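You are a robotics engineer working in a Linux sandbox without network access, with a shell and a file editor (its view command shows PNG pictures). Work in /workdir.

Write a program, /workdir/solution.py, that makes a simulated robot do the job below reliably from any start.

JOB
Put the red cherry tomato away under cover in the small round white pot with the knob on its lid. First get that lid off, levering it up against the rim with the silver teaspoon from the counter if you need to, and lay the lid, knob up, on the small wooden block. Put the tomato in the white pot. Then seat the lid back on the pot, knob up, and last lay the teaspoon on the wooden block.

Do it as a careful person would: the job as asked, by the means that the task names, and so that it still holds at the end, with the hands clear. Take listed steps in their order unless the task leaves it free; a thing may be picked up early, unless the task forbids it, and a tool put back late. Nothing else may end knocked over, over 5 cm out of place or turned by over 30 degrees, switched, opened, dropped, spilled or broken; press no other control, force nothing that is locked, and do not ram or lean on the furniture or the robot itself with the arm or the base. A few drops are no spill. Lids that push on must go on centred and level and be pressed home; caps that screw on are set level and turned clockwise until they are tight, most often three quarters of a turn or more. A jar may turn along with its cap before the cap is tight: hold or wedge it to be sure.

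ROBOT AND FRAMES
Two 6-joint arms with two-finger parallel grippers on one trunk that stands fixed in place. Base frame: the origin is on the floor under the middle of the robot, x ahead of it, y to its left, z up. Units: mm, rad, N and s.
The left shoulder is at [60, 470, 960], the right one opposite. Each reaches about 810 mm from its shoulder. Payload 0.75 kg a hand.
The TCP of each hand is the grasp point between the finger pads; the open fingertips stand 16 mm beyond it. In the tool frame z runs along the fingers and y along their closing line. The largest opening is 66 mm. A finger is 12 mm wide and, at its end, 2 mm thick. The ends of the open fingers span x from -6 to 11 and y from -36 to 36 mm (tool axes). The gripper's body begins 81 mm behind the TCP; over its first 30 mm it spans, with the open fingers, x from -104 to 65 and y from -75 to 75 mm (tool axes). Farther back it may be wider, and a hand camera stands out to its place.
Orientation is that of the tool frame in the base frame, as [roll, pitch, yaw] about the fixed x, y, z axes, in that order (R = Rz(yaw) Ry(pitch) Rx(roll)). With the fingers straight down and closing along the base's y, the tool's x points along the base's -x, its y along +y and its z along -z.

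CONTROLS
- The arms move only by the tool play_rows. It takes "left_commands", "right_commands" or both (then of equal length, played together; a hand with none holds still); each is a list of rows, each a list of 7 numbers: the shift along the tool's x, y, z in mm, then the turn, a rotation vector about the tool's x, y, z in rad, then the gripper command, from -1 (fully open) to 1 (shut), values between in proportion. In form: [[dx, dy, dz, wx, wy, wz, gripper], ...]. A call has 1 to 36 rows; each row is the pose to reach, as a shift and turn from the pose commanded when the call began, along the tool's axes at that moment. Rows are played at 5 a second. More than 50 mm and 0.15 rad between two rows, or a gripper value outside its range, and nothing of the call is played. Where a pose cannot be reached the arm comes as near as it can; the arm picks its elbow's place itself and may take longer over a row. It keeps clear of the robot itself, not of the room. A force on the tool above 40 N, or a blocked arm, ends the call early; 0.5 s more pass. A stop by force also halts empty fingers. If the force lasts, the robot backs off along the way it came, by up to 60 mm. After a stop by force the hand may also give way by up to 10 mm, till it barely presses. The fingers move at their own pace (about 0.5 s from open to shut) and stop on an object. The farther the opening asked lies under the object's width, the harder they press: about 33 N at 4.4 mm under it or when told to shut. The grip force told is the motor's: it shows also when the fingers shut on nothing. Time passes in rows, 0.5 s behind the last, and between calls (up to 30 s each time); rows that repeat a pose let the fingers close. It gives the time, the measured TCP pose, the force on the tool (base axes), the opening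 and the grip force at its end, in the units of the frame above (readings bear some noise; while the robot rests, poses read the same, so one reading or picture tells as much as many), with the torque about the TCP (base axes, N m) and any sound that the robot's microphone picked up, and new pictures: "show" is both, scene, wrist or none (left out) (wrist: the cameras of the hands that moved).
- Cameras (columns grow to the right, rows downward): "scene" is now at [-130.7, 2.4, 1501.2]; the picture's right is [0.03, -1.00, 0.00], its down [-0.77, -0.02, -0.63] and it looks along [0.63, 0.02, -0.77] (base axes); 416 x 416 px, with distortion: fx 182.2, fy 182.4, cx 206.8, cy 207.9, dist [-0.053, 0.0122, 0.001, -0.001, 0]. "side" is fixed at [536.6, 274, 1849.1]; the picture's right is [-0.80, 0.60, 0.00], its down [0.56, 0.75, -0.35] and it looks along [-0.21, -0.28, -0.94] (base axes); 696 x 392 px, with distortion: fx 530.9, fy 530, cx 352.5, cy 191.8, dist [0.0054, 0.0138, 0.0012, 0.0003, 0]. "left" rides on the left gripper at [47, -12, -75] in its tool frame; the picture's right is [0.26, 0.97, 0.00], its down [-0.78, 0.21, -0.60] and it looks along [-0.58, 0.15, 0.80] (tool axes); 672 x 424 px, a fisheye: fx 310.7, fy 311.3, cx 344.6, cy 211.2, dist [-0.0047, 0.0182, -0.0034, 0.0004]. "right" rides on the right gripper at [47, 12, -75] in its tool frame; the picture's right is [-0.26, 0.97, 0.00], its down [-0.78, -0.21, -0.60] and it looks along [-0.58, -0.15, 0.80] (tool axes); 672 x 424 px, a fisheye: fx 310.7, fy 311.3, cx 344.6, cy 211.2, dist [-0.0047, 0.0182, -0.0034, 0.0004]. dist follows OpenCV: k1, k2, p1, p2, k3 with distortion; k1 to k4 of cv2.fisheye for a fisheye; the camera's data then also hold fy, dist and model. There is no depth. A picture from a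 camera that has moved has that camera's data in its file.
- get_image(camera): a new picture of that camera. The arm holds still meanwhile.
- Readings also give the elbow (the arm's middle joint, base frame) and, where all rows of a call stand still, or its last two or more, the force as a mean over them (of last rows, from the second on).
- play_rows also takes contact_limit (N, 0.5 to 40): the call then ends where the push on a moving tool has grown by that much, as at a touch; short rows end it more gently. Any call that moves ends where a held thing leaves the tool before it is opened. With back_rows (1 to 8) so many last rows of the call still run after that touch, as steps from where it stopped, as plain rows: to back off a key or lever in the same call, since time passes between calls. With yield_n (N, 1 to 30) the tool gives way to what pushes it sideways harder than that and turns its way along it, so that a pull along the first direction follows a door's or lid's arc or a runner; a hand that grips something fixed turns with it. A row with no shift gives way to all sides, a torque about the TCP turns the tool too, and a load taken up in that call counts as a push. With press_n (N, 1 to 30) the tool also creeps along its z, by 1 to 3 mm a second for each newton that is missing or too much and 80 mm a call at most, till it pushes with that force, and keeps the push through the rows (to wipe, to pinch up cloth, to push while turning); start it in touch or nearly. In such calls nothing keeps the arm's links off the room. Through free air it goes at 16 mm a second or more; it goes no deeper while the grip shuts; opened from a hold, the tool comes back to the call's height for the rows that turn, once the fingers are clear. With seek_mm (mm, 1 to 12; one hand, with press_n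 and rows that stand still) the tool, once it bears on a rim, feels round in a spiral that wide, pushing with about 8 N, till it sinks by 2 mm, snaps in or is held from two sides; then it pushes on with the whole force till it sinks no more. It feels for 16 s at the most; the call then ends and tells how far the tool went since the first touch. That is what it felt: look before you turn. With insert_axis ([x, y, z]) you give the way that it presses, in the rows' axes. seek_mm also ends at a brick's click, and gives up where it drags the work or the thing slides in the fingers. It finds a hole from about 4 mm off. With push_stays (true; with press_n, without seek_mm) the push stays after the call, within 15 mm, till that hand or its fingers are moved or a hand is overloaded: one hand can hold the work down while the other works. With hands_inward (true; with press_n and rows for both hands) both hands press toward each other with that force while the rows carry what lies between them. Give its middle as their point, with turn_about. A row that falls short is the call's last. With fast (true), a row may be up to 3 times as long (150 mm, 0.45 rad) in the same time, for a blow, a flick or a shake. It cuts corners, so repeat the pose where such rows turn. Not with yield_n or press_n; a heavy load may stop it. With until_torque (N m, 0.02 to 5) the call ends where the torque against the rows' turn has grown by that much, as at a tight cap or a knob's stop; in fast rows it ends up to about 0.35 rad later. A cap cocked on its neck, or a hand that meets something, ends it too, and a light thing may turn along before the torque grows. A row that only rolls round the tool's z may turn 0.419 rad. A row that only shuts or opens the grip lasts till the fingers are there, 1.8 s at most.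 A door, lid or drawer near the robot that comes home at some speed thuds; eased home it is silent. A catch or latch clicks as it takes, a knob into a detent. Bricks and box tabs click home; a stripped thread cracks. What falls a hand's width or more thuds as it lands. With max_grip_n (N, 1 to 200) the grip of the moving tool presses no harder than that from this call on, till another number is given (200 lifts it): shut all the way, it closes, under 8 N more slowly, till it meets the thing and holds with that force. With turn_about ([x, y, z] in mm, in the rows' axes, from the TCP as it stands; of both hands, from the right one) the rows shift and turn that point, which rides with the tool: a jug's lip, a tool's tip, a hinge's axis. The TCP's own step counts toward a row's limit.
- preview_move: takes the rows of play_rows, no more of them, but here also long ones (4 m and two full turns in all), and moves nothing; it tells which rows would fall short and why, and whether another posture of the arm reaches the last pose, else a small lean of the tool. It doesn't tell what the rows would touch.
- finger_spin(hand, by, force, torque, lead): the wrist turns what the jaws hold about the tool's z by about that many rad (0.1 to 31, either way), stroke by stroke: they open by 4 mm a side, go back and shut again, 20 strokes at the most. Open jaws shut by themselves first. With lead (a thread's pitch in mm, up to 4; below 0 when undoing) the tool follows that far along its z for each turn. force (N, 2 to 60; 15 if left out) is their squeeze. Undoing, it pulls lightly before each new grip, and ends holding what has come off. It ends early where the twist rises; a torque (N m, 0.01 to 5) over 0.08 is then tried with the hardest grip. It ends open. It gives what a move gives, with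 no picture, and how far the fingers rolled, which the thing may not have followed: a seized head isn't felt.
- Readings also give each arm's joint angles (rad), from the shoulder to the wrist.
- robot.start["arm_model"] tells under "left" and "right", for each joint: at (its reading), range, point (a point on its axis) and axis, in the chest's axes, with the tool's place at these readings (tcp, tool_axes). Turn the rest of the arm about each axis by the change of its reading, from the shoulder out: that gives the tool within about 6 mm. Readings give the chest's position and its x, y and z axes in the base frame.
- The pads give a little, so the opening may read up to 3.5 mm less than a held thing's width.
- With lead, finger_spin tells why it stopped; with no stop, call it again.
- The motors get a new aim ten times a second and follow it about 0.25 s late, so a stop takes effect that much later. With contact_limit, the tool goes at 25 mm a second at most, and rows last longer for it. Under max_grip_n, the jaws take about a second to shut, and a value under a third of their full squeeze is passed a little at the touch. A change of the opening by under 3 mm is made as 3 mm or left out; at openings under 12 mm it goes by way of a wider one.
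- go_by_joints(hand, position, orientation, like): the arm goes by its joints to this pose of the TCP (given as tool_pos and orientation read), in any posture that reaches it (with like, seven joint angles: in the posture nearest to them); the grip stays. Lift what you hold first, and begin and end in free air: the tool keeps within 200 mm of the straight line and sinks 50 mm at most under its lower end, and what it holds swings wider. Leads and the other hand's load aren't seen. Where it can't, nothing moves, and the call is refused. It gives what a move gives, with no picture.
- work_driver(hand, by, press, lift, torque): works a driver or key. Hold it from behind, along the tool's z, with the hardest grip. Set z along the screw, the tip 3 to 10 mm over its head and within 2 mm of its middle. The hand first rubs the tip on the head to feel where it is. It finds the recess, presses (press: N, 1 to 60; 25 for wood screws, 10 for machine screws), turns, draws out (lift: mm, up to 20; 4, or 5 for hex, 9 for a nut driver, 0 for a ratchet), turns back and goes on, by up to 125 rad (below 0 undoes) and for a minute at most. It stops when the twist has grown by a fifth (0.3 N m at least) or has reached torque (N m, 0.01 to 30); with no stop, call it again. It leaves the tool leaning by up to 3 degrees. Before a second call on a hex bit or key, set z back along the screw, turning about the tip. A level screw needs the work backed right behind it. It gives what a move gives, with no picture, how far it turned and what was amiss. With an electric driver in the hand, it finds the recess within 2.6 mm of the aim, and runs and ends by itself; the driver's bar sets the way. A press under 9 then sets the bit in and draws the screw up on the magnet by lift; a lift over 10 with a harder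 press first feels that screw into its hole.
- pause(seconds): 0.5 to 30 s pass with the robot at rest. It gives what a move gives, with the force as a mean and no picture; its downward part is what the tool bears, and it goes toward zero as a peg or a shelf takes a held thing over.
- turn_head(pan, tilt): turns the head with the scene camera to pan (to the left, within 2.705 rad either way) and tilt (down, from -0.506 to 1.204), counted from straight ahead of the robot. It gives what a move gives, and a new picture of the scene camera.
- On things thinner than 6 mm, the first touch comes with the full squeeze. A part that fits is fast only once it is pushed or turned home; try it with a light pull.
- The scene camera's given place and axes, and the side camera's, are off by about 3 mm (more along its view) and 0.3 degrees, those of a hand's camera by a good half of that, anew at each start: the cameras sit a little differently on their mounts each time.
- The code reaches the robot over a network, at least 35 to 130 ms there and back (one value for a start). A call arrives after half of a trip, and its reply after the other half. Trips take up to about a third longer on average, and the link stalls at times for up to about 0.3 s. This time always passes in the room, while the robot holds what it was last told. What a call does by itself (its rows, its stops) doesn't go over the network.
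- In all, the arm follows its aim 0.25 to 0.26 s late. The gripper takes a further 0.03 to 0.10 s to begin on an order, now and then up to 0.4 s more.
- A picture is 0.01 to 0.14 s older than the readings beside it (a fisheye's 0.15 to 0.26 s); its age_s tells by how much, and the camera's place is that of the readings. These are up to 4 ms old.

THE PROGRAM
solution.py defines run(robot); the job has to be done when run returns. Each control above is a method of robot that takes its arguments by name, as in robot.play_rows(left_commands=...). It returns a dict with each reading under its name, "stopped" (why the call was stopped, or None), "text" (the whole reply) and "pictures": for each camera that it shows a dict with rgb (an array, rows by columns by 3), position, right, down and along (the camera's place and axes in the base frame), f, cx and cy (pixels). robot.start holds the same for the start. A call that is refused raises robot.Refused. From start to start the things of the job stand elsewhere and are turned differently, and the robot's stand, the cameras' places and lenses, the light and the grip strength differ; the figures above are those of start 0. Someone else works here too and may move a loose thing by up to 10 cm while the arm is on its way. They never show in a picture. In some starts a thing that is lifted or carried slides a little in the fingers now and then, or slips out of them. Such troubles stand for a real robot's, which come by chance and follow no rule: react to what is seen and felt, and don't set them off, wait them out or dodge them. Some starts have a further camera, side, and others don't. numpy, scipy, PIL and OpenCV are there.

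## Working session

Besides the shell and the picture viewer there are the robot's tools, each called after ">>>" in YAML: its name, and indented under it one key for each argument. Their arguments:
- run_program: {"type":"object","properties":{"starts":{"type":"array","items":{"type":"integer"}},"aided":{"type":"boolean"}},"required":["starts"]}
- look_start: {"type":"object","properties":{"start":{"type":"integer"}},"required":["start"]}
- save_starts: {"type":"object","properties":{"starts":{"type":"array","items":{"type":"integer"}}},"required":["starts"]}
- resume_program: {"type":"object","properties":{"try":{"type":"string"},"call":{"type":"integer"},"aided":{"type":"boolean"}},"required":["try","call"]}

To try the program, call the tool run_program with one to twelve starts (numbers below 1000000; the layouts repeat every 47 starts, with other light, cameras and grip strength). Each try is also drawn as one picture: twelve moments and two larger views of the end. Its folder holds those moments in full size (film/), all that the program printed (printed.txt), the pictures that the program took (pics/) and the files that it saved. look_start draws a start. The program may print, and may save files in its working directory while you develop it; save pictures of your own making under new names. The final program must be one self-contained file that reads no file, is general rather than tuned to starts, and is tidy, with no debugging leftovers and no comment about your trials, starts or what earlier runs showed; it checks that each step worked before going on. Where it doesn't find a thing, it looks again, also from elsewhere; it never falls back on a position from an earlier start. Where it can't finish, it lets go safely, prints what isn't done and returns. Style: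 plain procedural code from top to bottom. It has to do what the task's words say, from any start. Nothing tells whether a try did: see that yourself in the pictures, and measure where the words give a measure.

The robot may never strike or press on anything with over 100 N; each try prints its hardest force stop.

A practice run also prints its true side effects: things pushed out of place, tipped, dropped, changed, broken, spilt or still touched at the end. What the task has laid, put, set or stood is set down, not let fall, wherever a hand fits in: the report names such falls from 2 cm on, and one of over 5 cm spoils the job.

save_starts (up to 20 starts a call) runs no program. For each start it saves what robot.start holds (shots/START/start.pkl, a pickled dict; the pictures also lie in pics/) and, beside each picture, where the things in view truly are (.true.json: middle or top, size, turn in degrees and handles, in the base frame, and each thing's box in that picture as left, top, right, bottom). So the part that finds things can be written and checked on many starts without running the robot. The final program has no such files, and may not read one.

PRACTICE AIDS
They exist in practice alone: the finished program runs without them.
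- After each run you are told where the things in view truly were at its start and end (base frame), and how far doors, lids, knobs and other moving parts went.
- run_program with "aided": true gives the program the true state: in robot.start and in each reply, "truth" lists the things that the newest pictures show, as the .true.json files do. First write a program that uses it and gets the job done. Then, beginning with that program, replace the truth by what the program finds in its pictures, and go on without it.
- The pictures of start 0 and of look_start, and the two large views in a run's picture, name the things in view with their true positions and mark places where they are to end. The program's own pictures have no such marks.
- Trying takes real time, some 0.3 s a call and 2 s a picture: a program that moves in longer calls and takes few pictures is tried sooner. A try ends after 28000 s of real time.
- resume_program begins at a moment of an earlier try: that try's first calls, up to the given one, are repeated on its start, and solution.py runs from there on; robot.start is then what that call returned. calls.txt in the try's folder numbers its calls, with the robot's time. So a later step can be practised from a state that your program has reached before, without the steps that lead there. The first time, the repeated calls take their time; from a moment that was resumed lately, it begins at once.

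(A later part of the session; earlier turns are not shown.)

View /workdir/runs/008_start4/film.png

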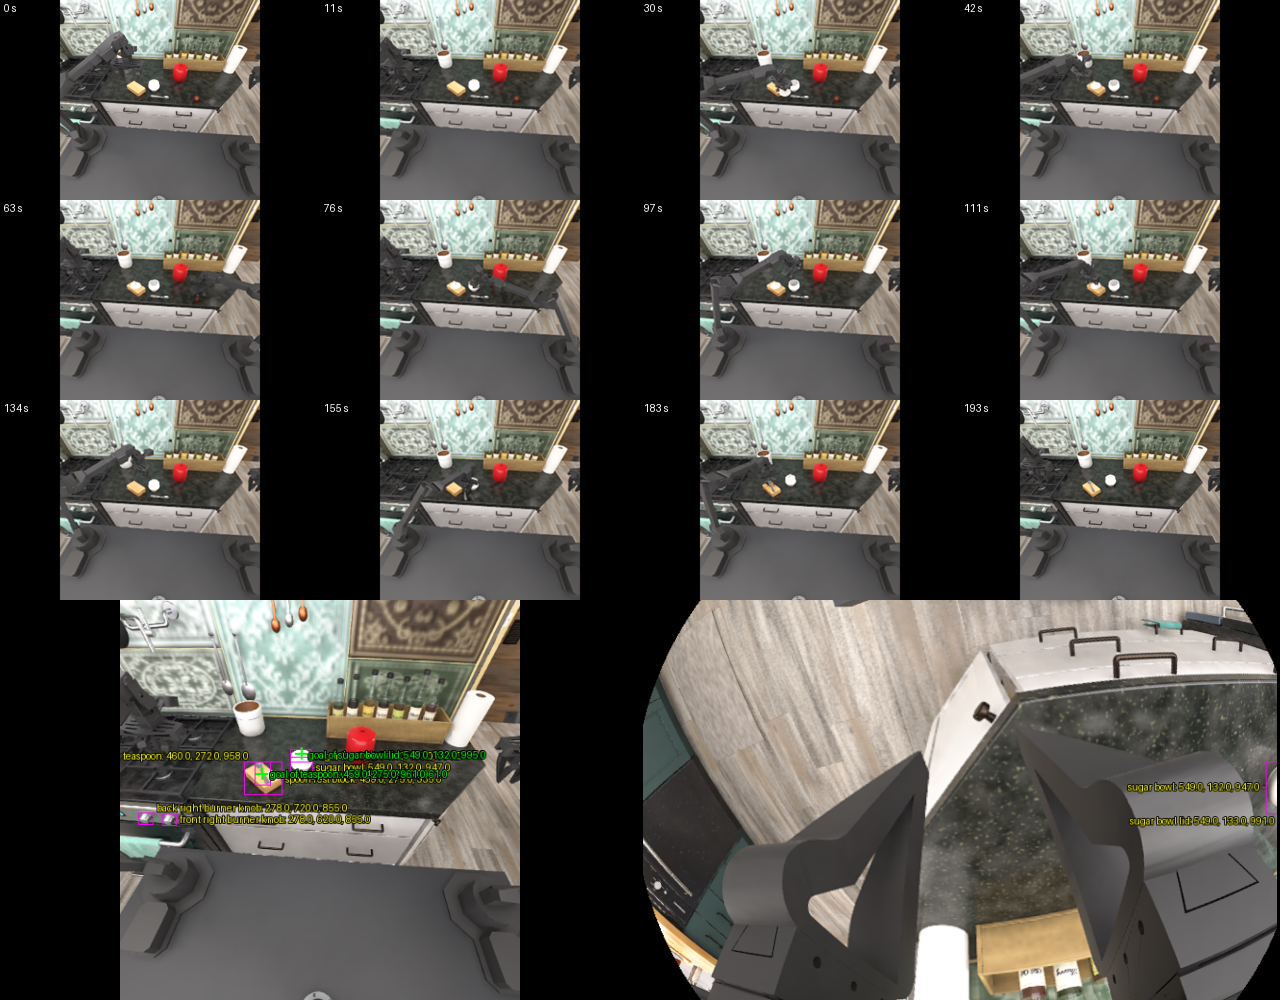

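```bash
cd /workdir && sed -n '/PICK_UP tomato/,$p' runs/008_start0/dbg.txt | cut -c1-180 | head -50
```

```text
[ 21] PICK_UP tomato pot
[ 21] CHOOSE tomato pot 1.45 right [ 0. 35.]
[ 22]   move left n11 to [ 290.   451.2 1155. ] e [-0.7  0.   0. ] dq [ 0 -4  3  0 -3  1] s [ 1  1 -1 -1  1  1] F [ -7.   0. -12.]
[ 24]   fingers right 52 -> 52.0 f 0.0
[ 25]   move right n15 to [ 454.5 -242.7  998.6] e [-0.6 -0.5 -0.2] dq [-1 -2  2  2  1 -2] s [ 1  1  1  1 -1 -1] F [-2. -2.  4.]
[ 26] VIEW 7 right [ 453.8 -243.2  998.5] lean 35
[ 26]    tomato q0.77 s1.00 at [ 524.  -202.8  915. ] err [-8.   3.2 -0.5] 
[ 26]    pot    q0.85 s0.35 at [494.4  33.5 915. ] err [4.4 4.5 0.5] 
[ 26]    spoon  q0.93 s0.73 at [401.8 -40.  914.9] err [1.8 1.  0.4] 1deg 
[ 27]   move right n3 to [ 509.2 -214.5  966.7] e [-0.4 -0.7  0.1] dq [-2 -2  3  4 -1 -9] s [-1  1 -1 -1 -1  1] F [-12.  -7.  -2.]
[ 28] VIEW 8 right [ 508.8 -215.2  966.8] lean 35
[ 28]    tomato q0.74 s1.00 at [ 528.2 -202.2  915.1] err [-3.8  3.8 -0.4] 
[ 28]    pot    q0.77 s0.23 at [490.3  30.1 914.9] err [0.3 1.1 0.4] 
[ 29]   move right n6 to [ 524.6 -204.1  938.1] e [ 0.3 -0.6  0.5] dq [-2 -2  2  4 -3 -1] s [-1  1 -1 -1 -1  1] F [-14.  -8.  -1.]
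[ 30]   fingers right 0 -> 26.5 f 3.8
[ 31]   move right n5 to [ 525.6 -204.4  963.9] e [ 0.1 -0.3 -1.4] dq [-2  4 -3  6  5 -7] s [-1 -1 -1 -1  1  1] F [-1. -0. -9.]
[ 32] VIEW 9 right [ 525.6 -204.7  962.4] lean 35
[ 32]    HOLD tomato q0.76 s0.60 grip pt [ 5.6  0.9 10.1] up [-0.576  0.004 -0.817] tilt 0.3 at [ 526.1 -203.3  937.3] err [-5.8  2.7 -1.2] w 26.5
[ 32] LINE_UP tomato pot
[ 33]   move right n6 to [ 564.2  -75.7 1011.7] e [ 0.2 -1.3 -2.5] dq [-1  2  1 -6  3  3] s [ 1  1 -1  1  1 -1] F [-18. -12.  -5.]
[ 34] VIEW 10 right [ 564.4  -77.  1009.2] lean 45
[ 34]    HOLD tomato q0.76 s0.61 grip pt [ 5.4  2.3 11.4] up [-0.576  0.004 -0.818] tilt 9.4 at [566.9 -70.7 983.9] err [-3.6  0.6 -3.8] w 26.5
[ 34]    pot    q0.91 s0.53 at [491.1  31.2 914.8] err [1.1 2.2 0.3] 
[ 34]    lid    q0.72 s0.74 at [441.8 205.6 955.3] err [-0.2  1.6  0.3] 
[ 35]   move right n9 to [ 483.3   19.  1023.2] e [ 1.  -1.1 -1.9] dq [-1  0  6 -5 -6  3] s [ 1  1  1 -1 -1  1] F [ 1. -0.  3.]
[ 36] VIEW 11 right [ 484.2   17.9 1021.3] lean 45
[ 36]    HOLD tomato q0.73 s0.64 grip pt [ 4.7  1.9 15.9] up [-0.576  0.004 -0.818] tilt 9.8 at [489.6  26.8 993.2] err [-4.  -0.9 -2.5] w 26.2
[ 36]    pot    q0.93 s0.48 at [491.5  29.8 914.5] err [ 1.6  0.8 -0. ] 
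[ 36]    block  q0.72 s0.61 at [441.3 206.2 914.6] err [ 0.3  2.2 -0.4] 1deg 
[ 36]    lid    q0.72 s1.00 at [442.4 206.9 955.5] err [0.4 3.1 0.5] 
[ 37]    STOPPED stopped in row 12 (right hand): the held thing left the tool; the commanded pose is now the measured one | clock: 76.6 left_tool_pos: [289.8, 451.6, 1153.2] left_o
[ 37] PRINT putting the tomato in the pot: the right arm was stopped: stopped in row 12 (right hand): the held thing left the tool; the commanded pose is now the measured one
[ 37] RECOVER
[ 38]   fingers right 25 -> 25.2 f 0.1
[ 39]   move right n6 to [ 500.8   39.7 1010.6] e [-0.3 -1.2 14.9] dq [  0 -21  -1  -4   1   2] s [ 1 -1 -1  1  1 -1] F [ 0.  0. -8.]
[ 40] FIND ['tomato']
[ 41]   move right n22 to [ 290.  -451.2 1155. ] e [-0.6  0.8  0.8] dq [ 4 -3 -1  0  0 -3] s [-1 -1 -1  1  1 -1] F [  0.   1. -10.]
[ 43] VIEW 12 scene
[ 44]   move left n8 to [ 442.1  351.8 1130. ] e [-1.6  0.8  1.5] dq [-1 -8  5  3  0 -3] s [-1  1 -1  1  1  1] F [-18.   6. -12.]
[ 45] VIEW 13 left [ 440.5  352.6 1131.5] lean 0
[ 46]   move left n8 to [ 352.7  197.3 1130. ] e [-0.2  1.1  1.2] dq [-1 -5  2  5  0  1] s [-1  1 -1 -1  1  1] F [-12.  14. -15.]
[ 47] VIEW 14 left [ 352.4  198.4 1131.2] lean 0
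[ 48]   move left n6 to [ 241.4  113.5 1130. ] e [-1.4  1.7  1. ] dq [-2 -6  4  1  4 -1] s [-1  1 -1 -1  1  1] F [ -6.  16. -11.]
[ 49] VIEW 15 left [ 240.   115.2 1131. ] lean 0
[ 50]   move left n14 to [ 290.   451.2 1155. ] e [-1.8  0.3  1.2] dq [ 1 -8  2  0  0  1] s [ 1  1 -1 -1  1  1] F [ -9.  -0. -12.]
[ 52]   move right n8 to [ 442.1 -351.8 1130. ] e [-0.8 -1.   1.1] dq [-1 -2 -1 -2  4  2] s [ 1  1 -1 -1  1 -1] F [-14.  -4.  -9.]
[ 53] VIEW 16 right [ 441.4 -352.8 1131.1] lean 0
[ 54]   move right n8 to [ 352.7 -197.3 1130. ] e [-1.2  0.   0.5] dq [ 1 -2  1  2  2 -3] s [ 1  1 -1  1  1 -1] F [-6. -6. -6.]
[ 55] VIEW 17 right [ 351.5 -197.3 1130.5] lean 0
[ 56]   move right n6 to [ 241.4 -113.5 1130. ] e [-0.6 -1.2  1. ] dq [-1 -4  2  2  2  1] s [ 1  1 -1  1  1  1] F [ -4. -10.  -5.]
```

```bash
cd /workdir && sed -n '/LINE_UP lid pot/,$p' runs/008_start2/dbg.txt | cut -c1-180 | head -90
```

```text
[ 55] LINE_UP lid pot
[ 56]   move left n10 to [ 507.6  156.3 1048. ] e [-0.8  1.2 -0.4] dq [ 1 -4  7  1 -1 -4] s [ 1  1 -1 -1  1  1] F [-20.  11.  -9.]
[ 57] VIEW 16 left [ 506.8  157.5 1047.6] lean 20
[ 57]    HOLD lid q0.98 s0.76 grip pt [2.  2.3 8.8] up [-0.347  0.005 -0.938] tilt 0.2 at [ 509.4  158.  1007.3] err [3.4 3.1 0.3] w 18.6
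[ 57]    pot    q0.93 s1.00 at [444.   42.9 915. ] err [1.9 3.9 0.5] 
[ 58]   move left n7 to [ 441.4   42.3 1035.4] e [-0.4  0.6 -3.4] dq [ 0  1  8  1 -2  3] s [-1 -1  1  1 -1 -1] F [ 21. -23.   8.]
[ 59] VIEW 17 left [ 441.1   42.9 1032. ] lean 20
[ 59]    HOLD lid q0.88 s0.35 grip pt [2.7 2.3 8.9] up [-0.342  0.007 -0.94 ] tilt 0.1 at [443.1  44.  991.3] err [3.1 4.  0.3] w 18.6
[ 59] TOUCH_DOWN left
[ 60]   move left n5 to [ 441.9   41.8 1009.8] e [ 0.2 -0.1  4.2] dq [ -1  -2 -11   3   8  -2] s [-1 -1  1  1 -1 -1] F [ 18. -19.  10.]
[ 61] VIEW 18 left [ 442.1   41.7 1014. ] lean 20
[ 61]    HOLD lid None grip pt [2.7 2.3 8.9] up [-0.342  0.007 -0.94 ] tilt 0.3 at [444.4  42.8 973.3] err [3.3 3.8 0.3] w 18.6
[ 62]   fingers left 48 -> 48.5 f 0.0
[ 63]   move left n5 to [ 436.1   48.5 1035.8] e [ 0.2 -0.3 -2.2] dq [ 0  4 -1  0  0  0] s [-1 -1 -1  1  1 -1] F [ 0.  0. -9.]
[ 64]   move left n4 to [ 397.2   94.1 1091.4] e [ 0.1  1.6 -1.8] dq [ 2 -4 12  1 -5 -3] s [ 1 -1  1  1  1  1] F [ 14. -17.   7.]
[ 65] VIEW 19 left [ 397.2   95.7 1089.6] lean 20
[ 65]    pot    q0.99 s0.95 at [444.1  42.1 915. ] err [2.1 3.  0.5] 
[ 65]    spoon  q0.92 s0.55 at [338.4   3.2 915. ] err [3.4 2.2 0.5] -0deg 
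[ 65] PICK_UP spoon block
[ 65] CHOOSE spoon block 0.22 left [0. 5.]
[ 66]   fingers left 30 -> 30.6 f 0.1
[ 67]   move left n7 to [ 329.3   47.4 1029. ] e [0.6 0.6 0. ] dq [ 0 -4  7  4 -7 -2] s [-1  1 -1 -1  1  1] F [-10.  15.  -6.]
[ 68] VIEW 20 left [ 329.9   48.  1029. ] lean 5
[ 68]    spoon  q0.98 s1.00 at [338.2   3.2 914.9] err [3.2 2.1 0.4] -0deg 
[ 68]    pot    q0.94 s0.54 at [445.1  42.  915.1] err [3.1 3.  0.6] 
[ 69]   move left n4 to [337.7   5.6 967.4] e [-0.8 -0.4 -1.1] dq [-2  3 -1  1  2  3] s [-1  1 -1 -1 -1 -1] F [-12.  20.  -5.]
[ 70] VIEW 21 left [336.9   5.2 966.3] lean 5
[ 70]    spoon  q0.96 s0.76 at [338.3   3.  914.9] err [3.3 2.  0.4] -0deg 
[ 70]    pot    q0.85 s0.45 at [445.   41.7 915.1] err [3.1 2.7 0.6] 
[ 70] TOUCH_DOWN left
[ 71]   move left n7 to [338.5   2.4 928.5] e [ 0.9 -0.9  4.7] dq [  0  -2 -12   1   7   0] s [-1  1  1 -1 -1 -1] F [ 10. -14.  17.]
[ 72]   fingers left 0 -> 9.4 f 24.5
[ 73]   move left n5 to [338.3   0.9 957.3] e [-0.8 -1.5 -1.9] dq [-3  4  0  1 -5 -5] s [-1 -1 -1 -1  1 -1] F [-0.  1. -9.]
[ 74] VIEW 22 left [337.4  -0.6 955.4] lean 5
[ 74]    HOLD spoon q0.93 s0.49 grip pt [ 4.9  1.9 13.4] up [-0.109 -0.001 -0.994] tilt 0.8 at [338.6   3.4 939.6] err [2.6 4.3 2.1] 0deg w 9.4
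[ 74] LINE_UP spoon block
[ 75]    STOPPED stopped in row 6 (left hand): the held thing left the tool; the commanded pose is now the measured one | clock: 148.8 left_tool_pos: [309.0, 51.6, 970.0] left_orie
[ 75] PRINT laying the teaspoon on the block: the left arm was stopped: stopped in row 6 (left hand): the held thing left the tool; the commanded pose is now the measured one
[ 75] RECOVER
[ 76]   fingers left 20 -> 20.0 f 0.1
[ 77]   move left n6 to [ 313.    57.2 1003.8] e [ 1.8 -0.1  8.7] dq [  3 -14  -6   0  -2   1] s [ 1 -1 -1  1  1 -1] F [ 2. -3. -7.]
[ 78] FIND ['spoon']
[ 79]   move left n17 to [ 290.   451.2 1155. ] e [ 0.6 -0.7  0.5] dq [-2  2 -4 -1  1 -3] s [ 1 -1 -1 -1  1  1] F [ 0. -1. -9.]
[ 81] VIEW 23 scene
[ 81]    spoon  q1.00 s1.00 at [327.2  34.2 915. ] err [4.2 4.2 0.5] 0deg 
[ 81] PICK_UP spoon block
[ 81] CHOOSE spoon block 0.03 left [0. 0.]
[ 82]   fingers left 30 -> 30.1 f 0.0
[ 83]   move left n17 to [ 316.7   67.6 1032. ] e [-0.5 -0.1  0.6] dq [-1 -2  1 -1  0 -5] s [-1  1 -1 -1  1  1] F [-11.  18.  -9.]
[ 84] VIEW 24 left [ 316.2   67.5 1032.6] lean 0
[ 84]    spoon  q0.98 s1.00 at [326.9  32.  914.9] err [3.9 2.  0.4] -0deg 
[ 84]    pot    q0.79 s0.29 at [445.2  41.8 915.1] err [3.3 2.7 0.6] 
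[ 85]   move left n4 to [327.2  30.  966.9] e [-0.4 -0.4 -0.4] dq [ 0 -1  3 -2 -3 -3] s [-1  1 -1 -1 -1 -1] F [-8. 14. -1.]
[ 86] VIEW 25 left [326.8  29.6 966.5] lean 0
[ 86]    spoon  q0.97 s0.78 at [326.9  31.8 914.9] err [3.9 1.8 0.4] -0deg 
[ 86]    pot    q0.85 s0.37 at [445.1  41.7 915.2] err [3.2 2.6 0.7] 
[ 86] TOUCH_DOWN left
[ 87]   move left n7 to [327.6  29.9 927.9] e [-0.8 -0.5  4.2] dq [-1 -6 -4 -2  6  4] s [-1  1  1 -1 -1  1] F [  7. -11.  18.]
[ 88]   fingers left 0 -> 9.4 f 25.3
[ 89]   move left n5 to [327.7  29.8 956.6] e [ 0.2 -0.5  1. ] dq [ -1   4 -11   2   9   0] s [-1 -1 -1 -1  1  1] F [-0.  2. -9.]
[ 90] VIEW 26 left [327.8  29.3 957.5] lean 0
[ 90]    HOLD spoon q0.90 s0.47 grip pt [ 6.1  1.5 14.3] up [-0.037  0.015 -0.999] tilt 2.1 at [327.5  35.7 941.3] err [3.6 2.6 1.8] 0deg w 9.0
[ 90] LINE_UP spoon block
[ 91]   move left n9 to [ 261.3  188.8 1005.8] e [ 0.7  0.6 -0.7] dq [ 2  0  2  1 -2  7] s [ 1 -1  1  1  1 -1] F [  8. -13.   2.]
[ 92] VIEW 27 left [ 262.   189.4 1005.2] lean 2
[ 92]    HOLD spoon q0.83 s0.39 grip pt [ 9.6  1.4 16.4] up [-0.023  0.022 -1.   ] tilt 0.8 at [256.  196.3 986.5] err [ 2.   2.3 -0. ] 0deg w 8.3
[ 92]    block  q0.91 s0.51 at [370.7 264.  914.3] err [ 3.7  3.1 -0.7] 0deg 
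[ 92]    pot    q0.89 s0.40 at [445.1  42.  915.3] err [3.1 2.9 0.8] 
[ 93]   move left n6 to [376.7 257.2 994.9] e [-1.  -1.6  1.6] dq [-4 -3 -2 -3  1 -3] s [ 1  1 -1 -1  1  1] F [-13.   8.  -6.]
[ 94] VIEW 28 left [375.6 255.6 996.4] lean 2
[ 94]    HOLD spoon q0.72 s0.38 grip pt [11.   1.3 16.6] up [-0.002  0.008 -1.   ] tilt 1.5 at [368.4 263.4 977.5] err [ 0.3  5.4 -1. ] -1deg w 8.3
[ 94]    block  q0.86 s0.31 at [370.5 264.3 914.3] err [ 3.5  3.4 -0.7] 0deg 
[ 94] SET_DOWN
[ 94] TOUCH_DOWN left
[ 95]   move left n6 to [378.3 256.5 968.9] e [ 0.4 -1.2  3.5] dq [-2 -2 -9  0  7  1] s [ 1  1  1 -1 -1  1] F [ 3. -3. 14.]
[ 96]   fingers left 30 -> 30.1 f 0.1
[ 97]   move left n5 to [380.1 257.4 997.4] e [-0.6  0.6 -0.5] dq [ 1  0  2 -1  2 -2] s [ 1 -1 -1 -1  1  1] F [ 2. -1. -9.]
[ 98]   move left n3 to [ 359.1  272.8 1056.8] e [-1.   0.5  0.6] dq [-1 -4  3  0  0 -3] s [ 1 -1 -1 -1  1  1] F [ 1. -2. -9.]
[ 99] VIEW 29 left [ 358.1  273.3 1057.4] lean 1
[ 99]    spoon  q0.86 s0.91 at [370.5 259.  955. ] err [2.5 4.  0.5] -0deg 
[ 99]    block  q0.90 s0.44 at [370.2 264.4 914.3] err [ 5.3  6.5 -0.7] 1deg 
[100]   move left n9 to [ 290.   451.2 1155. ] e [ 1.8 -0.2 -0.1] dq [-1  8 -6  0  2 -2] s [ 1 -1 -1 -1  1  1] F [ 2. -1. -9.]
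[101] END 200.5 cpu 15 {'left': array([ -7.,  -2.,   1.,  59.,   9., -11.,   1.,  -0.,  -0.]), 'right': array([ -0.,   7.,   3., -20., -13.,  10.,  -1.,   0.,  -0.])}
```

```bash
cd /workdir && sed -n '/PICK_UP spoon/,$p' runs/008_start9/dbg.txt | cut -c1-170 | head -70; grep -h "HOLD" runs/008_start{0,1,12}/dbg.txt | cut -c1-150
```

```text
[ 63] PICK_UP spoon block
[ 63] CHOOSE spoon block 3.01 left [180.  50.]
[ 64]   fingers left 30 -> 29.8 f 0.0
[ 65]   move left n17 to [329.6 -55.7 967.7] e [-1.1 -1.1 -2.3] dq [ 0  6 -8 -9  2  9] s [-1  1 -1  1  1 -1] F [-4. 24. -3.]
[ 66] VIEW 20 left [328.6 -56.8 965.4] lean 50
[ 66]    spoon  q0.84 s1.00 at [441.5 -48.2 914.6] err [ 2.5 -4.2  0.1] -1deg 
[ 66]    block  q0.74 s0.59 at [471.8 254.1 914.6] err [ 2.8 -2.9 -0.4] -0deg 
[ 67]   move left n4 to [403.1 -51.4 954.1] e [-1.2 -1.6 -3.1] dq [-1  5 -3 -9 -3  3] s [ 1  1 -1 -1 -1  1] F [-7. 21. -1.]
[ 68] VIEW 21 left [401.9 -53.1 951.1] lean 50
[ 68]    spoon  q0.92 s0.66 at [ 421.1 -115.3  915. ] err [ 3.1 -4.3  0.5] -1deg 
[ 68]    block  q0.77 s0.70 at [471.7 254.1 914.6] err [ 2.7 -2.8 -0.4] -0deg 
[ 68]    pot    q0.67 s0.23 at [492.1  69.2 915. ] err [ 2.  -4.9  0.5] 
[ 68] CHOOSE spoon block 10.48 right [180.  20.]
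[ 69]   move left n23 to [ 290.   451.2 1155. ] e [ 0.4 -0.6  1.1] dq [-3  2 -5  0  2 -6] s [ 1 -1 -1 -1  1  1] F [ 2. -1. -6.]
[ 71]   fingers right 30 -> 30.0 f 0.0
[ 72]   move right n15 to [ 348.5 -124.7 1015. ] e [ 0.4  0.3 -1. ] dq [-2  4 -3  5  2  2] s [ 1  1 -1 -1 -1  1] F [-6. -8. -1.]
[ 73] VIEW 22 right [ 348.9 -124.4 1014. ] lean 20
[ 73]    spoon  q1.00 s1.00 at [ 420.1 -114.8  914.9] err [ 2.1 -3.8  0.4] -0deg 
[ 73]    block  q0.76 s0.20 at [471.6 254.1 914.7] err [ 2.6 -2.8 -0.3] -0deg 
[ 74]   move right n3 to [ 404.2 -117.5  966.4] e [ 0.2 -0.4 -1.2] dq [-1  3 -2  1  3 -1] s [-1  1 -1  1 -1 -1] F [-11. -12.  -2.]
[ 75] VIEW 23 right [ 404.4 -117.9  965.3] lean 20
[ 75]    spoon  q0.98 s0.80 at [ 419.4 -115.6  914.8] err [ 1.4 -4.6  0.3] -0deg 
[ 75] TOUCH_DOWN right
[ 76]   move right n7 to [ 415.5 -116.1  929.5] e [-0.7  0.7  3.3] dq [ 1 -5 -4  5  6 -7] s [-1  1  1 -1 -1  1] F [ 4.  8. 16.]
[ 77]   fingers right 0 -> 6.1 f 31.9
[ 78]   move right n5 to [ 416.8 -116.9  958. ] e [ 0.7 -0.4 -0.6] dq [-2  4 -4  2  4 -1] s [-1 -1 -1  1  1 -1] F [-1. -1. -9.]
[ 79] VIEW 24 right [ 417.5 -117.3  957.3] lean 20
[ 79]    HOLD spoon q0.27 s0.48 grip pt [ 3.   0.  16.2] up [-0.341  0.002 -0.94 ] tilt 0.1 at [ 420.2 -116.9  939.1] err [-18.8  -5.9   0.6] -1deg w 6.1
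[ 79] LINE_UP spoon block
[ 79] CHOOSE spoon block 2.37 left [180. -15.]
[ 79] CHOOSE spoon block 1.63 left [ 0. 20.]
[ 79] CHOOSE spoon block 2.53 left [ 0. 20.]
[ 79] CHOOSE spoon block 2.06 left [ 0. 20.]
[ 79] CHOOSE spoon block 10.44 right [180.  20.]
[ 79] CHOOSE spoon block 10.41 right [180.  20.]
[ 79] CHOOSE spoon block 10.40 right [180.  20.]
[ 79] CHOOSE spoon block 2.49 left [ 0. 20.]
[ 79] CHOOSE spoon block 2.54 left [ 0. 30.]
[ 79] CHOOSE spoon block 10.46 right [180.  20.]
[ 79] CHOOSE spoon block 10.35 right [180.  20.]
[ 79] CHOOSE spoon block 2.33 left [ 0. 25.]
[ 79] CHOOSE spoon block 10.44 right [180.  20.]
[ 79] CHOOSE spoon block 10.40 right [180.  20.]
[ 79] CHOOSE spoon block 1.51 left [180. -15.]
[ 79] CHOOSE spoon block 10.41 right [180.  20.]
[ 79] CHOOSE spoon block 10.45 right [180.  20.]
[ 79] CHOOSE spoon block 10.49 right [180.  20.]
[ 79] CHOOSE spoon block 10.40 right [180.  20.]
[ 79] CHOOSE spoon block 10.35 right [180.  20.]
[ 79] CHOOSE spoon block 10.52 right [180.  20.]
[ 79] CHOOSE spoon block 2.57 left [ 0. 30.]
[ 79] CHOOSE spoon block 10.45 right [180.  20.]
[ 79] CHOOSE spoon block 10.35 right [180.  20.]
[ 79] CHOOSE spoon block 10.40 right [180.  20.]
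[ 79] CHOOSE spoon block 1.85 left [ 0. 30.]
[ 79] CHOOSE spoon block 10.45 right [180.  20.]
[ 79] CHOOSE spoon block 10.50 right [180.  20.]
[ 79] CHOOSE spoon block 10.40 right [180.  20.]
[ 79] CHOOSE spoon block 10.41 right [180.  20.]
[ 79] STOPOVER [415. -23. 933.]
[ 80]   move right n23 to [414.8 -22.6 955.2] e [ 0.3 -0.1 -4.7] dq [ 0  5  6 -2 -7 -4] s [-1  1  1  1 -1 -1] F [6. 7. 7.]
[ 80] SET_DOWN
[ 80] TOUCH_DOWN right
[ 81]   move right n4 to [414.8 -22.6 929.2] e [ 2.1 -0.1  3. ] dq [-2 -2 -5 -3  0  4] s [-1  1  1  1 -1 -1] F [13. 11. 14.]
[ 82]   fingers right 30 -> 29.8 f 0.1
[ 83]   move right n5 to [418.5 -31.5 956.1] e [0.3 0.1 0.2] dq [-1  2 -4  2  4 -4] s [-1 -1 -1 -1  1  1] F [-1. -1. -9.]
[ 84]   move right n3 to [ 430.3  -73.9 1004.1] e [-0.5 -0.4 -1.1] dq [ 0  1  2 -1  1 -1] s [-1 -1 -1  1  1 -1] F [ 0.  1. -8.]
[ 85] VIEW 25 right [ 429.8  -74.3 1003. ] lean 20
[ 85]    spoon  q0.95 s1.00 at [411.2  -1.4 914.9] err [ 2.2 -2.4  0.4] -0deg 
[ 85]    block  q0.61 s0.49 at [471.5 253.9 914.7] err [ 2.6 -3.  -0.3] -0deg 
[ 12]    HOLD lid q0.90 s0.40 grip pt [1.7 0.2 7.8] up [-0.507  0.001 -0.862] tilt 0.4 at [496.7  32.8 996.2] err [6.8 5.7 0.2] w 18.4
[ 14]    HOLD lid q0.97 s0.70 grip pt [1.3 0.6 7.8] up [-0.506 -0.001 -0.863] tilt 0.2 at [341.5 120.9 989.8] err [ 5.4  1.9 -0.2] w 18.4
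[ 16]    HOLD lid q0.98 s0.77 grip pt [1.4 0.1 7.8] up [-0.507 -0.    -0.862] tilt 0.0 at [443.7 207.6 977.9] err [ 1.7  3.6 -0.1] w 18.4
[ 32]    HOLD tomato q0.76 s0.60 grip pt [ 5.6  0.9 10.1] up [-0.576  0.004 -0.817] tilt 0.3 at [ 526.1 -203.3  937.3] err [-5.8  2.7 -1.2] w 26.5
[ 34]    HOLD tomato q0.76 s0.61 grip pt [ 5.4  2.3 11.4] up [-0.576  0.004 -0.818] tilt 9.4 at [566.9 -70.7 983.9] err [-3.6  0.6 -3.8] w 26.5
[ 36]    HOLD tomato q0.73 s0.64 grip pt [ 4.7  1.9 15.9] up [-0.576  0.004 -0.818] tilt 9.8 at [489.6  26.8 993.2] err [-4.  -0.9 -2.5] w 26.2
[ 11]    HOLD lid q0.90 s0.41 grip pt [ 1.4 -2.5  8.1] up [-0.64  -0.005 -0.768] tilt 0.5 at [534.   32.4 994.1] err [-5.1  2.2  0.1] w 18.4
[ 13]    HOLD lid q0.96 s0.65 grip pt [ 1.  -1.9  8.2] up [-0.646 -0.007 -0.763] tilt 0.8 at [443.4 111.8 988.5] err [-4.4  1.6  1.5] w 18.4
[ 15]    HOLD lid q0.97 s0.76 grip pt [ 0.6 -2.2  7.7] up [-0.645 -0.006 -0.764] tilt 0.2 at [542.5 201.5 977.8] err [-4.5  2.5 -0.2] w 18.4
[ 32]    HOLD tomato q0.72 s0.63 grip pt [ 4.1 -0.2 11.2] up [-0.009 -0.003 -1.   ] tilt 0.8 at [ 456.5 -265.3  943.2] err [-4.7  1.7 -1.3] w 28.3
[ 34]    HOLD tomato q0.79 s0.62 grip pt [ 2.7  0.  10.9] up [-0.009 -0.003 -1.   ] tilt 53.4 at [ 615.2  -66.1 1003.1] err [-4.3  2.1 -4.8] w 28.3
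[ 36]    HOLD tomato q0.56 s0.64 grip pt [ 3.9 -0.7 11. ] up [-0.009 -0.003 -1.   ] tilt 53.7 at [ 539.8   25.8 1010.2] err [-2.8 -2.  -4.8] w 28.3
[ 53]    HOLD lid q0.98 s0.77 grip pt [ 1.7 -0.8  8.2] up [-0.641  0.003 -0.767] tilt 0.6 at [544.2 204.9 979.2] err [-1.6  5.8  0.2] w 18.4
[ 55]    HOLD lid q0.98 s0.78 grip pt [ 2.  -1.5  8.6] up [-0.643  0.005 -0.766] tilt 0.4 at [ 599.6  154.1 1005.3] err [-2.3  7.1  0.3] w 18.4
[ 57]    HOLD lid q0.90 s0.41 grip pt [ 2.6 -1.2  9.1] up [-0.637  0.003 -0.771] tilt 0.1 at [539.3  37.6 993.6] err [-1.7  6.6  0.6] w 18.4
[ 59]    HOLD lid None grip pt [ 2.6 -1.2  9.1] up [-0.637  0.003 -0.771] tilt 0.0 at [537.6  35.5 972.7] err [-2.4  5.5 -0.3] w 18.4
[ 74]    HOLD spoon q0.88 s0.41 grip pt [ 4.  -0.7 17.7] up [-0.359 -0.004 -0.933] tilt 0.6 at [445.5 -61.8 938.1] err [-1.5  1.2  0.6] 1deg w 10.2
[ 91]    HOLD spoon q0.78 s0.54 grip pt [-4.3 -2.1 16.5] up [-0.325  0.01  -0.946] tilt 1.0 at [409.8  -2.8 941.2] err [-0.2  3.2  1.7] 1deg w 8.0
[ 93]    HOLD spoon q0.86 s0.44 grip pt [-3.5 -0.4 16.7] up [-0.304  0.036 -0.952] tilt 1.9 at [420.5 157.5 989.9] err [0.5 2.6 2.4] 0deg w 8.0
[ 95]    HOLD spoon q0.48 s0.54 grip pt [-3.5 -0.4 16.7] up [-0.304  0.036 -0.952] tilt 0.1 at [542.6 205.1 976.8] err [-1.3  5.1  1.3] 0deg w 8.0
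[ 11]    HOLD lid q0.87 s0.33 grip pt [-1.1 -1.   9.9] up [ 0.001  0.021 -1.   ] tilt 1.4 at [432.4 131.2 996.1] err [-5.3  1.5  0.1] w 18.5
[ 13]    HOLD lid q0.96 s0.68 grip pt [-1.5 -1.5 10.2] up [-0.02   0.012 -1.   ] tilt 1.3 at [295.9 182.4 989.7] err [-4.9  3.1 -1.3] w 18.5
[ 15]    HOLD lid q0.97 s0.68 grip pt [-1.2 -1.6 10.8] up [-0.022  0.003 -1.   ] tilt 0.7 at [396.  272.  977.1] err [-3.1 -1.2  0.1] w 18.5
[ 29]    HOLD tomato q0.64 s0.57 grip pt [ 1.7 -2.2  6.4] up [-0.705 -0.001 -0.709] tilt 0.1 at [480.6 -69.  938.7] err [-11.5   2.    1.2] w 27.4
[ 31]    HOLD tomato q0.81 s0.57 grip pt [ 1.6 -2.3  7.5] up [-0.705 -0.001 -0.709] tilt 44.8 at [310.1  68.9 979.8] err [-7.9  4.5  6.4] w 27.4
[ 33]    HOLD tomato q0.76 s0.57 grip pt [ 0.8 -2.1  6.6] up [-0.705 -0.    -0.709] tilt 44.9 at [ 430.7  132.2 1004.5] err [-5.3 -1.2  6.1] w 27.4
[ 48]    HOLD lid q0.97 s0.70 grip pt [ 1.  -0.9  9.1] up [-0.089  0.008 -0.996] tilt 0.7 at [400.  269.  979.9] err [-0.8 -1.8  0.9] w 18.5
[ 50]    HOLD lid q0.97 s0.69 grip pt [ 1.  -0.7  9. ] up [-0.09   0.001 -0.996] tilt 0.4 at [ 495.1  246.4 1007.3] err [ 0.  -2.7  1.3] w 18.5
[ 52]    HOLD lid q0.88 s0.34 grip pt [ 1.4 -0.7  8.9] up [-0.082 -0.003 -0.997] tilt 0.6 at [437.4 126.7 994.7] err [-1.8 -1.3  1.7] w 18.5
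[ 54]    HOLD lid None grip pt [ 1.4 -0.7  8.9] up [-0.082 -0.003 -0.997] tilt 0.4 at [437.7 126.8 973.6] err [-1.4 -1.2  0.6] w 18.5
[ 69]    HOLD spoon q0.88 s0.50 grip pt [ 0.5  0.5 19.2] up [-0.359 -0.03  -0.933] tilt 1.0 at [384.9 -25.2 943.2] err [-2.  -1.2  1.7] -1deg w 8.7
[ 86]    HOLD spoon q0.88 s0.42 grip pt [ 1.9 -0.2 13.7] up [-0.012 -0.    -1.   ] tilt 0.4 at [357.7  39.3 946.2] err [-1.3  0.3  1.7] -1deg w 10.1
[ 88]    HOLD spoon q0.78 s0.43 grip pt [ 2.9 -0.1 13.7] up [-0.022 -0.012 -1.   ] tilt 1.0 at [278.8 324.5 990.5] err [1.7 1.5 2. ] -1deg w 10.1
[ 90]    HOLD spoon q0.78 s0.37 grip pt [ 2.9 -0.8 14.4] up [ 0.028 -0.023 -0.999] tilt 3.1 at [402.1 270.3 977.1] err [0.1 0.4 1.6] -0deg w 10.1
```

```bash
cd /workdir && grep -n "VIEW" runs/008_start9/dbg.txt | awk '{print $3,$4,$5,$6,$7,$8,$9,$10,$11}' | tr '\n' ';' ; python3 dev/sheet.py 008_start9 /tmp/a.png 3 0.75 10 11 12 16 17 18 19 20 21 22 23 24
```

```text
VIEW 0 scene      ;VIEW 1 left [ 440. 123.8 1087.4] lean 25;VIEW 2 left [ 483.1 81.5 1044. ] lean;VIEW 3 left [ 493. 70.5 1035.6] lean 25;VIEW 4 left [ 372.5 164.5 1030.4] lean 25;VIEW 5 left [ 469.8 255.2 1015.2] lean 25;VIEW 6 left [ 419.3 284.6 1056.2] lean 25;VIEW 7 right [ 476.7 -227.5 1043.6] lean 1;VIEW 8 right [ 487.8 -191.9 979.2] lean 1;VIEW 9 right [ 486.4 -193. 967.8] lean 1;VIEW 10 right [ 569.3 -41.3 1019.5] lean 54;VIEW 11 right [ 481.7 51. 1026.6] lean 54;VIEW 12 left [ 501.2 38.2 1074.4] lean 40;VIEW 13 left [ 406.7 291.1 1070.5] lean 25;VIEW 14 left [ 459.5 260.9 1028.8] lean 25;VIEW 15 left [ 473.3 257.5 1019.6] lean 25;VIEW 16 left [ 535.1 193.2 1046.4] lean 25;VIEW 17 left [ 488.5 69.4 1036.1] lean 25;VIEW 18 left [ 489.1 68.8 1012.8] lean 25;VIEW 19 left [ 430.4 118.7 1089.3] lean 25;VIEW 20 left [328.6 -56.8 965.4] lean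 50 ;VIEW 21 left [401.9 -53.1 951.1] lean 50 ;VIEW 22 right [ 348.9 -124.4 1014. ] lean;VIEW 23 right [ 404.4 -117.9 965.3] lean 20;VIEW 24 right [ 417.5 -117.3 957.3] lean 20;VIEW 25 right [ 429.8 -74.3 1003. ] lean;VIEW 26 left [ 392.9 60. 1020.7] lean 15;VIEW 27 left [407.8 7. 966.4] lean 15 ;VIEW 28 left [410. -2.8 959.7] lean 16 ;VIEW 29 left [ 341.1 282.9 1007.1] lean 15;30 left [472.4 255. 994.8] lean 15  ;31 left [ 466.4 302. 1051.3] lean 16 ;
```

View /tmp/a.png

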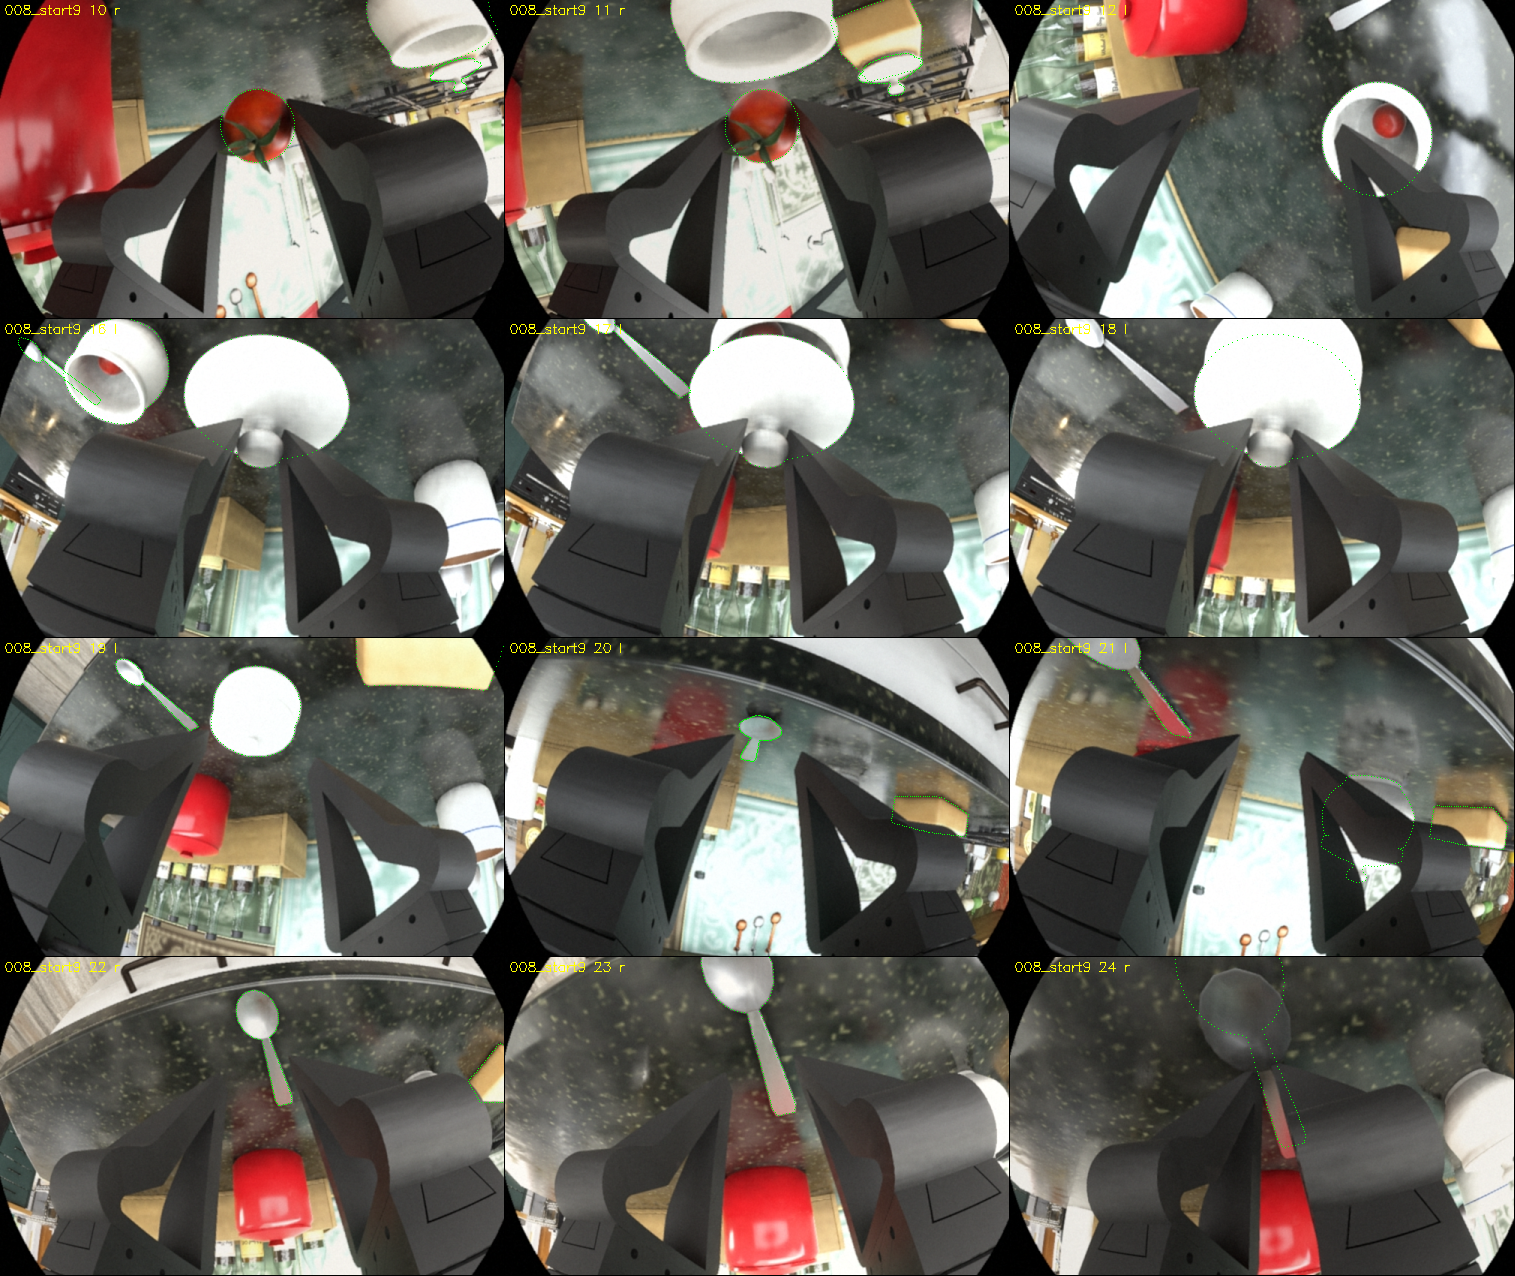

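```bash
cd /workdir && sed -n '/VIEW 25/,$p' runs/008_start9/dbg.txt | cut -c1-170 | head -50
```

```text
[ 85] VIEW 25 right [ 429.8  -74.3 1003. ] lean 20
[ 85]    spoon  q0.95 s1.00 at [411.2  -1.4 914.9] err [ 2.2 -2.4  0.4] -0deg 
[ 85]    block  q0.61 s0.49 at [471.5 253.9 914.7] err [ 2.6 -3.  -0.3] -0deg 
[ 85] PICK_UP spoon block
[ 85] CHOOSE spoon block 1.35 left [ 0. 15.]
[ 86]   move right n21 to [ 290.  -451.2 1155. ] e [0.3 0.6 0.3] dq [ 5  2 -3 -4  2  3] s [-1 -1 -1 -1  1  1] F [ 1.  1. -9.]
[ 88]   fingers left 30 -> 29.8 f 0.1
[ 89]   move left n17 to [ 393.2   59.7 1020.4] e [-0.3  0.3  0.3] dq [ 1  1 -3 -3  6  1] s [-1  1 -1 -1  1  1] F [-12.  16.  -7.]
[ 90] VIEW 26 left [ 392.9   60.  1020.7] lean 15
[ 90]    spoon  q0.94 s0.99 at [410.1  -3.9 914.9] err [ 1.1 -4.9  0.4] 0deg 
[ 90]    pot    q0.88 s0.68 at [491.4  69.1 915. ] err [ 1.3 -5.   0.5] 
[ 91]   move left n4 to [406.9   6.9 967.2] e [ 0.9  0.1 -0.8] dq [  1   9 -14   1  12   2] s [-1  1 -1  1 -1 -1] F [-14.  19.  -5.]
[ 92] VIEW 27 left [407.8   7.  966.4] lean 15
[ 92]    spoon  q0.97 s0.72 at [409.9  -4.1 915. ] err [ 0.9 -5.1  0.5] 0deg 
[ 92]    pot    q0.87 s0.46 at [491.4  68.9 915.1] err [ 1.4 -5.3  0.6] 
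[ 92] TOUCH_DOWN left
[ 93]   move left n7 to [409.6  -1.9 929.4] e [-0.3 -0.4  5.3] dq [ -2  -4 -11   4  12  -6] s [-1  1  1 -1 -1  1] F [ 6. -8. 17.]
[ 94]   fingers left 0 -> 10.1 f 24.6
[ 95]   move left n5 to [410.7  -2.  960.1] e [-0.7 -0.8 -0.4] dq [-2 -3  8  1 -9  2] s [-1 -1 -1  1  1 -1] F [ 3. -4. -7.]
[ 96] VIEW 28 left [410.   -2.8 959.7] lean 16
[ 96]    HOLD spoon q0.90 s0.43 grip pt [ 2.8  0.1 16.6] up [-0.268 -0.009 -0.963] tilt 1.1 at [410.8  -4.5 941. ] err [ 0.7 -5.5  0.5] -0deg w 10.3
[ 96] LINE_UP spoon block
[ 97]   move left n12 to [ 341.4  282.5 1008.4] e [-0.3  0.4 -1.3] dq [-3  2  1  7  1 -9] s [ 1 -1  1 -1  1  1] F [12. -7.  1.]
[ 98] VIEW 29 left [ 341.1  282.9 1007.1] lean 15
[ 98]    HOLD spoon q0.91 s0.42 grip pt [ 2.9  0.1 16.2] up [-0.265 -0.016 -0.964] tilt 0.4 at [341.3 281.5 988.7] err [ 1.3 -3.5  1.2] 0deg w 10.3
[ 98]    block  q0.90 s0.59 at [471.6 253.7 914.7] err [ 2.7 -3.2 -0.3] -0deg 
[ 99]   move left n6 to [471.6 255.2 995. ] e [ 0.8 -0.2 -0.2] dq [-3  1 -2  8 -3  0] s [ 1  1 -1 -1  1  1] F [-16.   6.  -5.]
[100] VIEW 30 left [472.4 255.  994.8] lean 15
[100]    HOLD spoon q0.54 s0.41 grip pt [ 2.9  0.1 16.2] up [-0.265 -0.016 -0.964] tilt 0.5 at [472.6 253.7 976.5] err [ 0.6 -3.4  3. ] -0deg w 10.3
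[100]    block  q0.85 s0.46 at [471.4 253.8 914.7] err [ 2.4 -3.1 -0.3] -0deg 
[100]    pot    q0.84 s0.28 at [491.4  69.4 915.2] err [ 1.4 -4.7  0.7] 
[100] SET_DOWN
[100] TOUCH_DOWN left
[101]   move left n5 to [471.2 255.4 969. ] e [1.7 0.  6.3] dq [ 0 -8 -8  3  2 -3] s [ 1  1  1 -1 -1  1] F [ 2. -0. 14.]
[102]   fingers left 30 -> 29.8 f 0.2
[103]   move left n5 to [471.3 261.5 999. ] e [ 0.2 -0.1  1. ] dq [-2 -3  0  4 -3  3] s [ 1 -1 -1  1  1 -1] F [ 3. -2. -7.]
[104]   move left n3 to [ 466.1  301.4 1051. ] e [0.3 0.7 0.3] dq [ 1 -3  3  2 -5 -2] s [ 1 -1 -1 -1  1  1] F [ 4. -2. -4.]
[105] VIEW 31 left [ 466.4  302.  1051.3] lean 16
[105]    spoon  q0.89 s1.00 at [478.8 252.6 954.9] err [ 1.8 -4.5  0.4] 0deg 
[105]    block  q0.96 s0.68 at [477.9 253.4 914.6] err [ 1.9 -3.6 -0.4] -0deg 
[105]    pot    q0.93 s0.63 at [491.3  69.6 915.2] err [ 1.2 -4.6  0.7] 
[106]   move left n17 to [ 290.   451.2 1155. ] e [-0.4 -0.7 -2. ] dq [-4  3  5  1  2 -6] s [ 1 -1  1  1  1 -1] F [ 6. -2. -2.]
[107] END 233.0 cpu 15 {'left': array([ 27.,  -9.,   1., -90.,  -9.,  21.,   0.,   1.,  -1.]), 'right': array([-12.,   1.,  -1.,   1.,  26., -37.,  -0.,  -0.,  -1.])}
```

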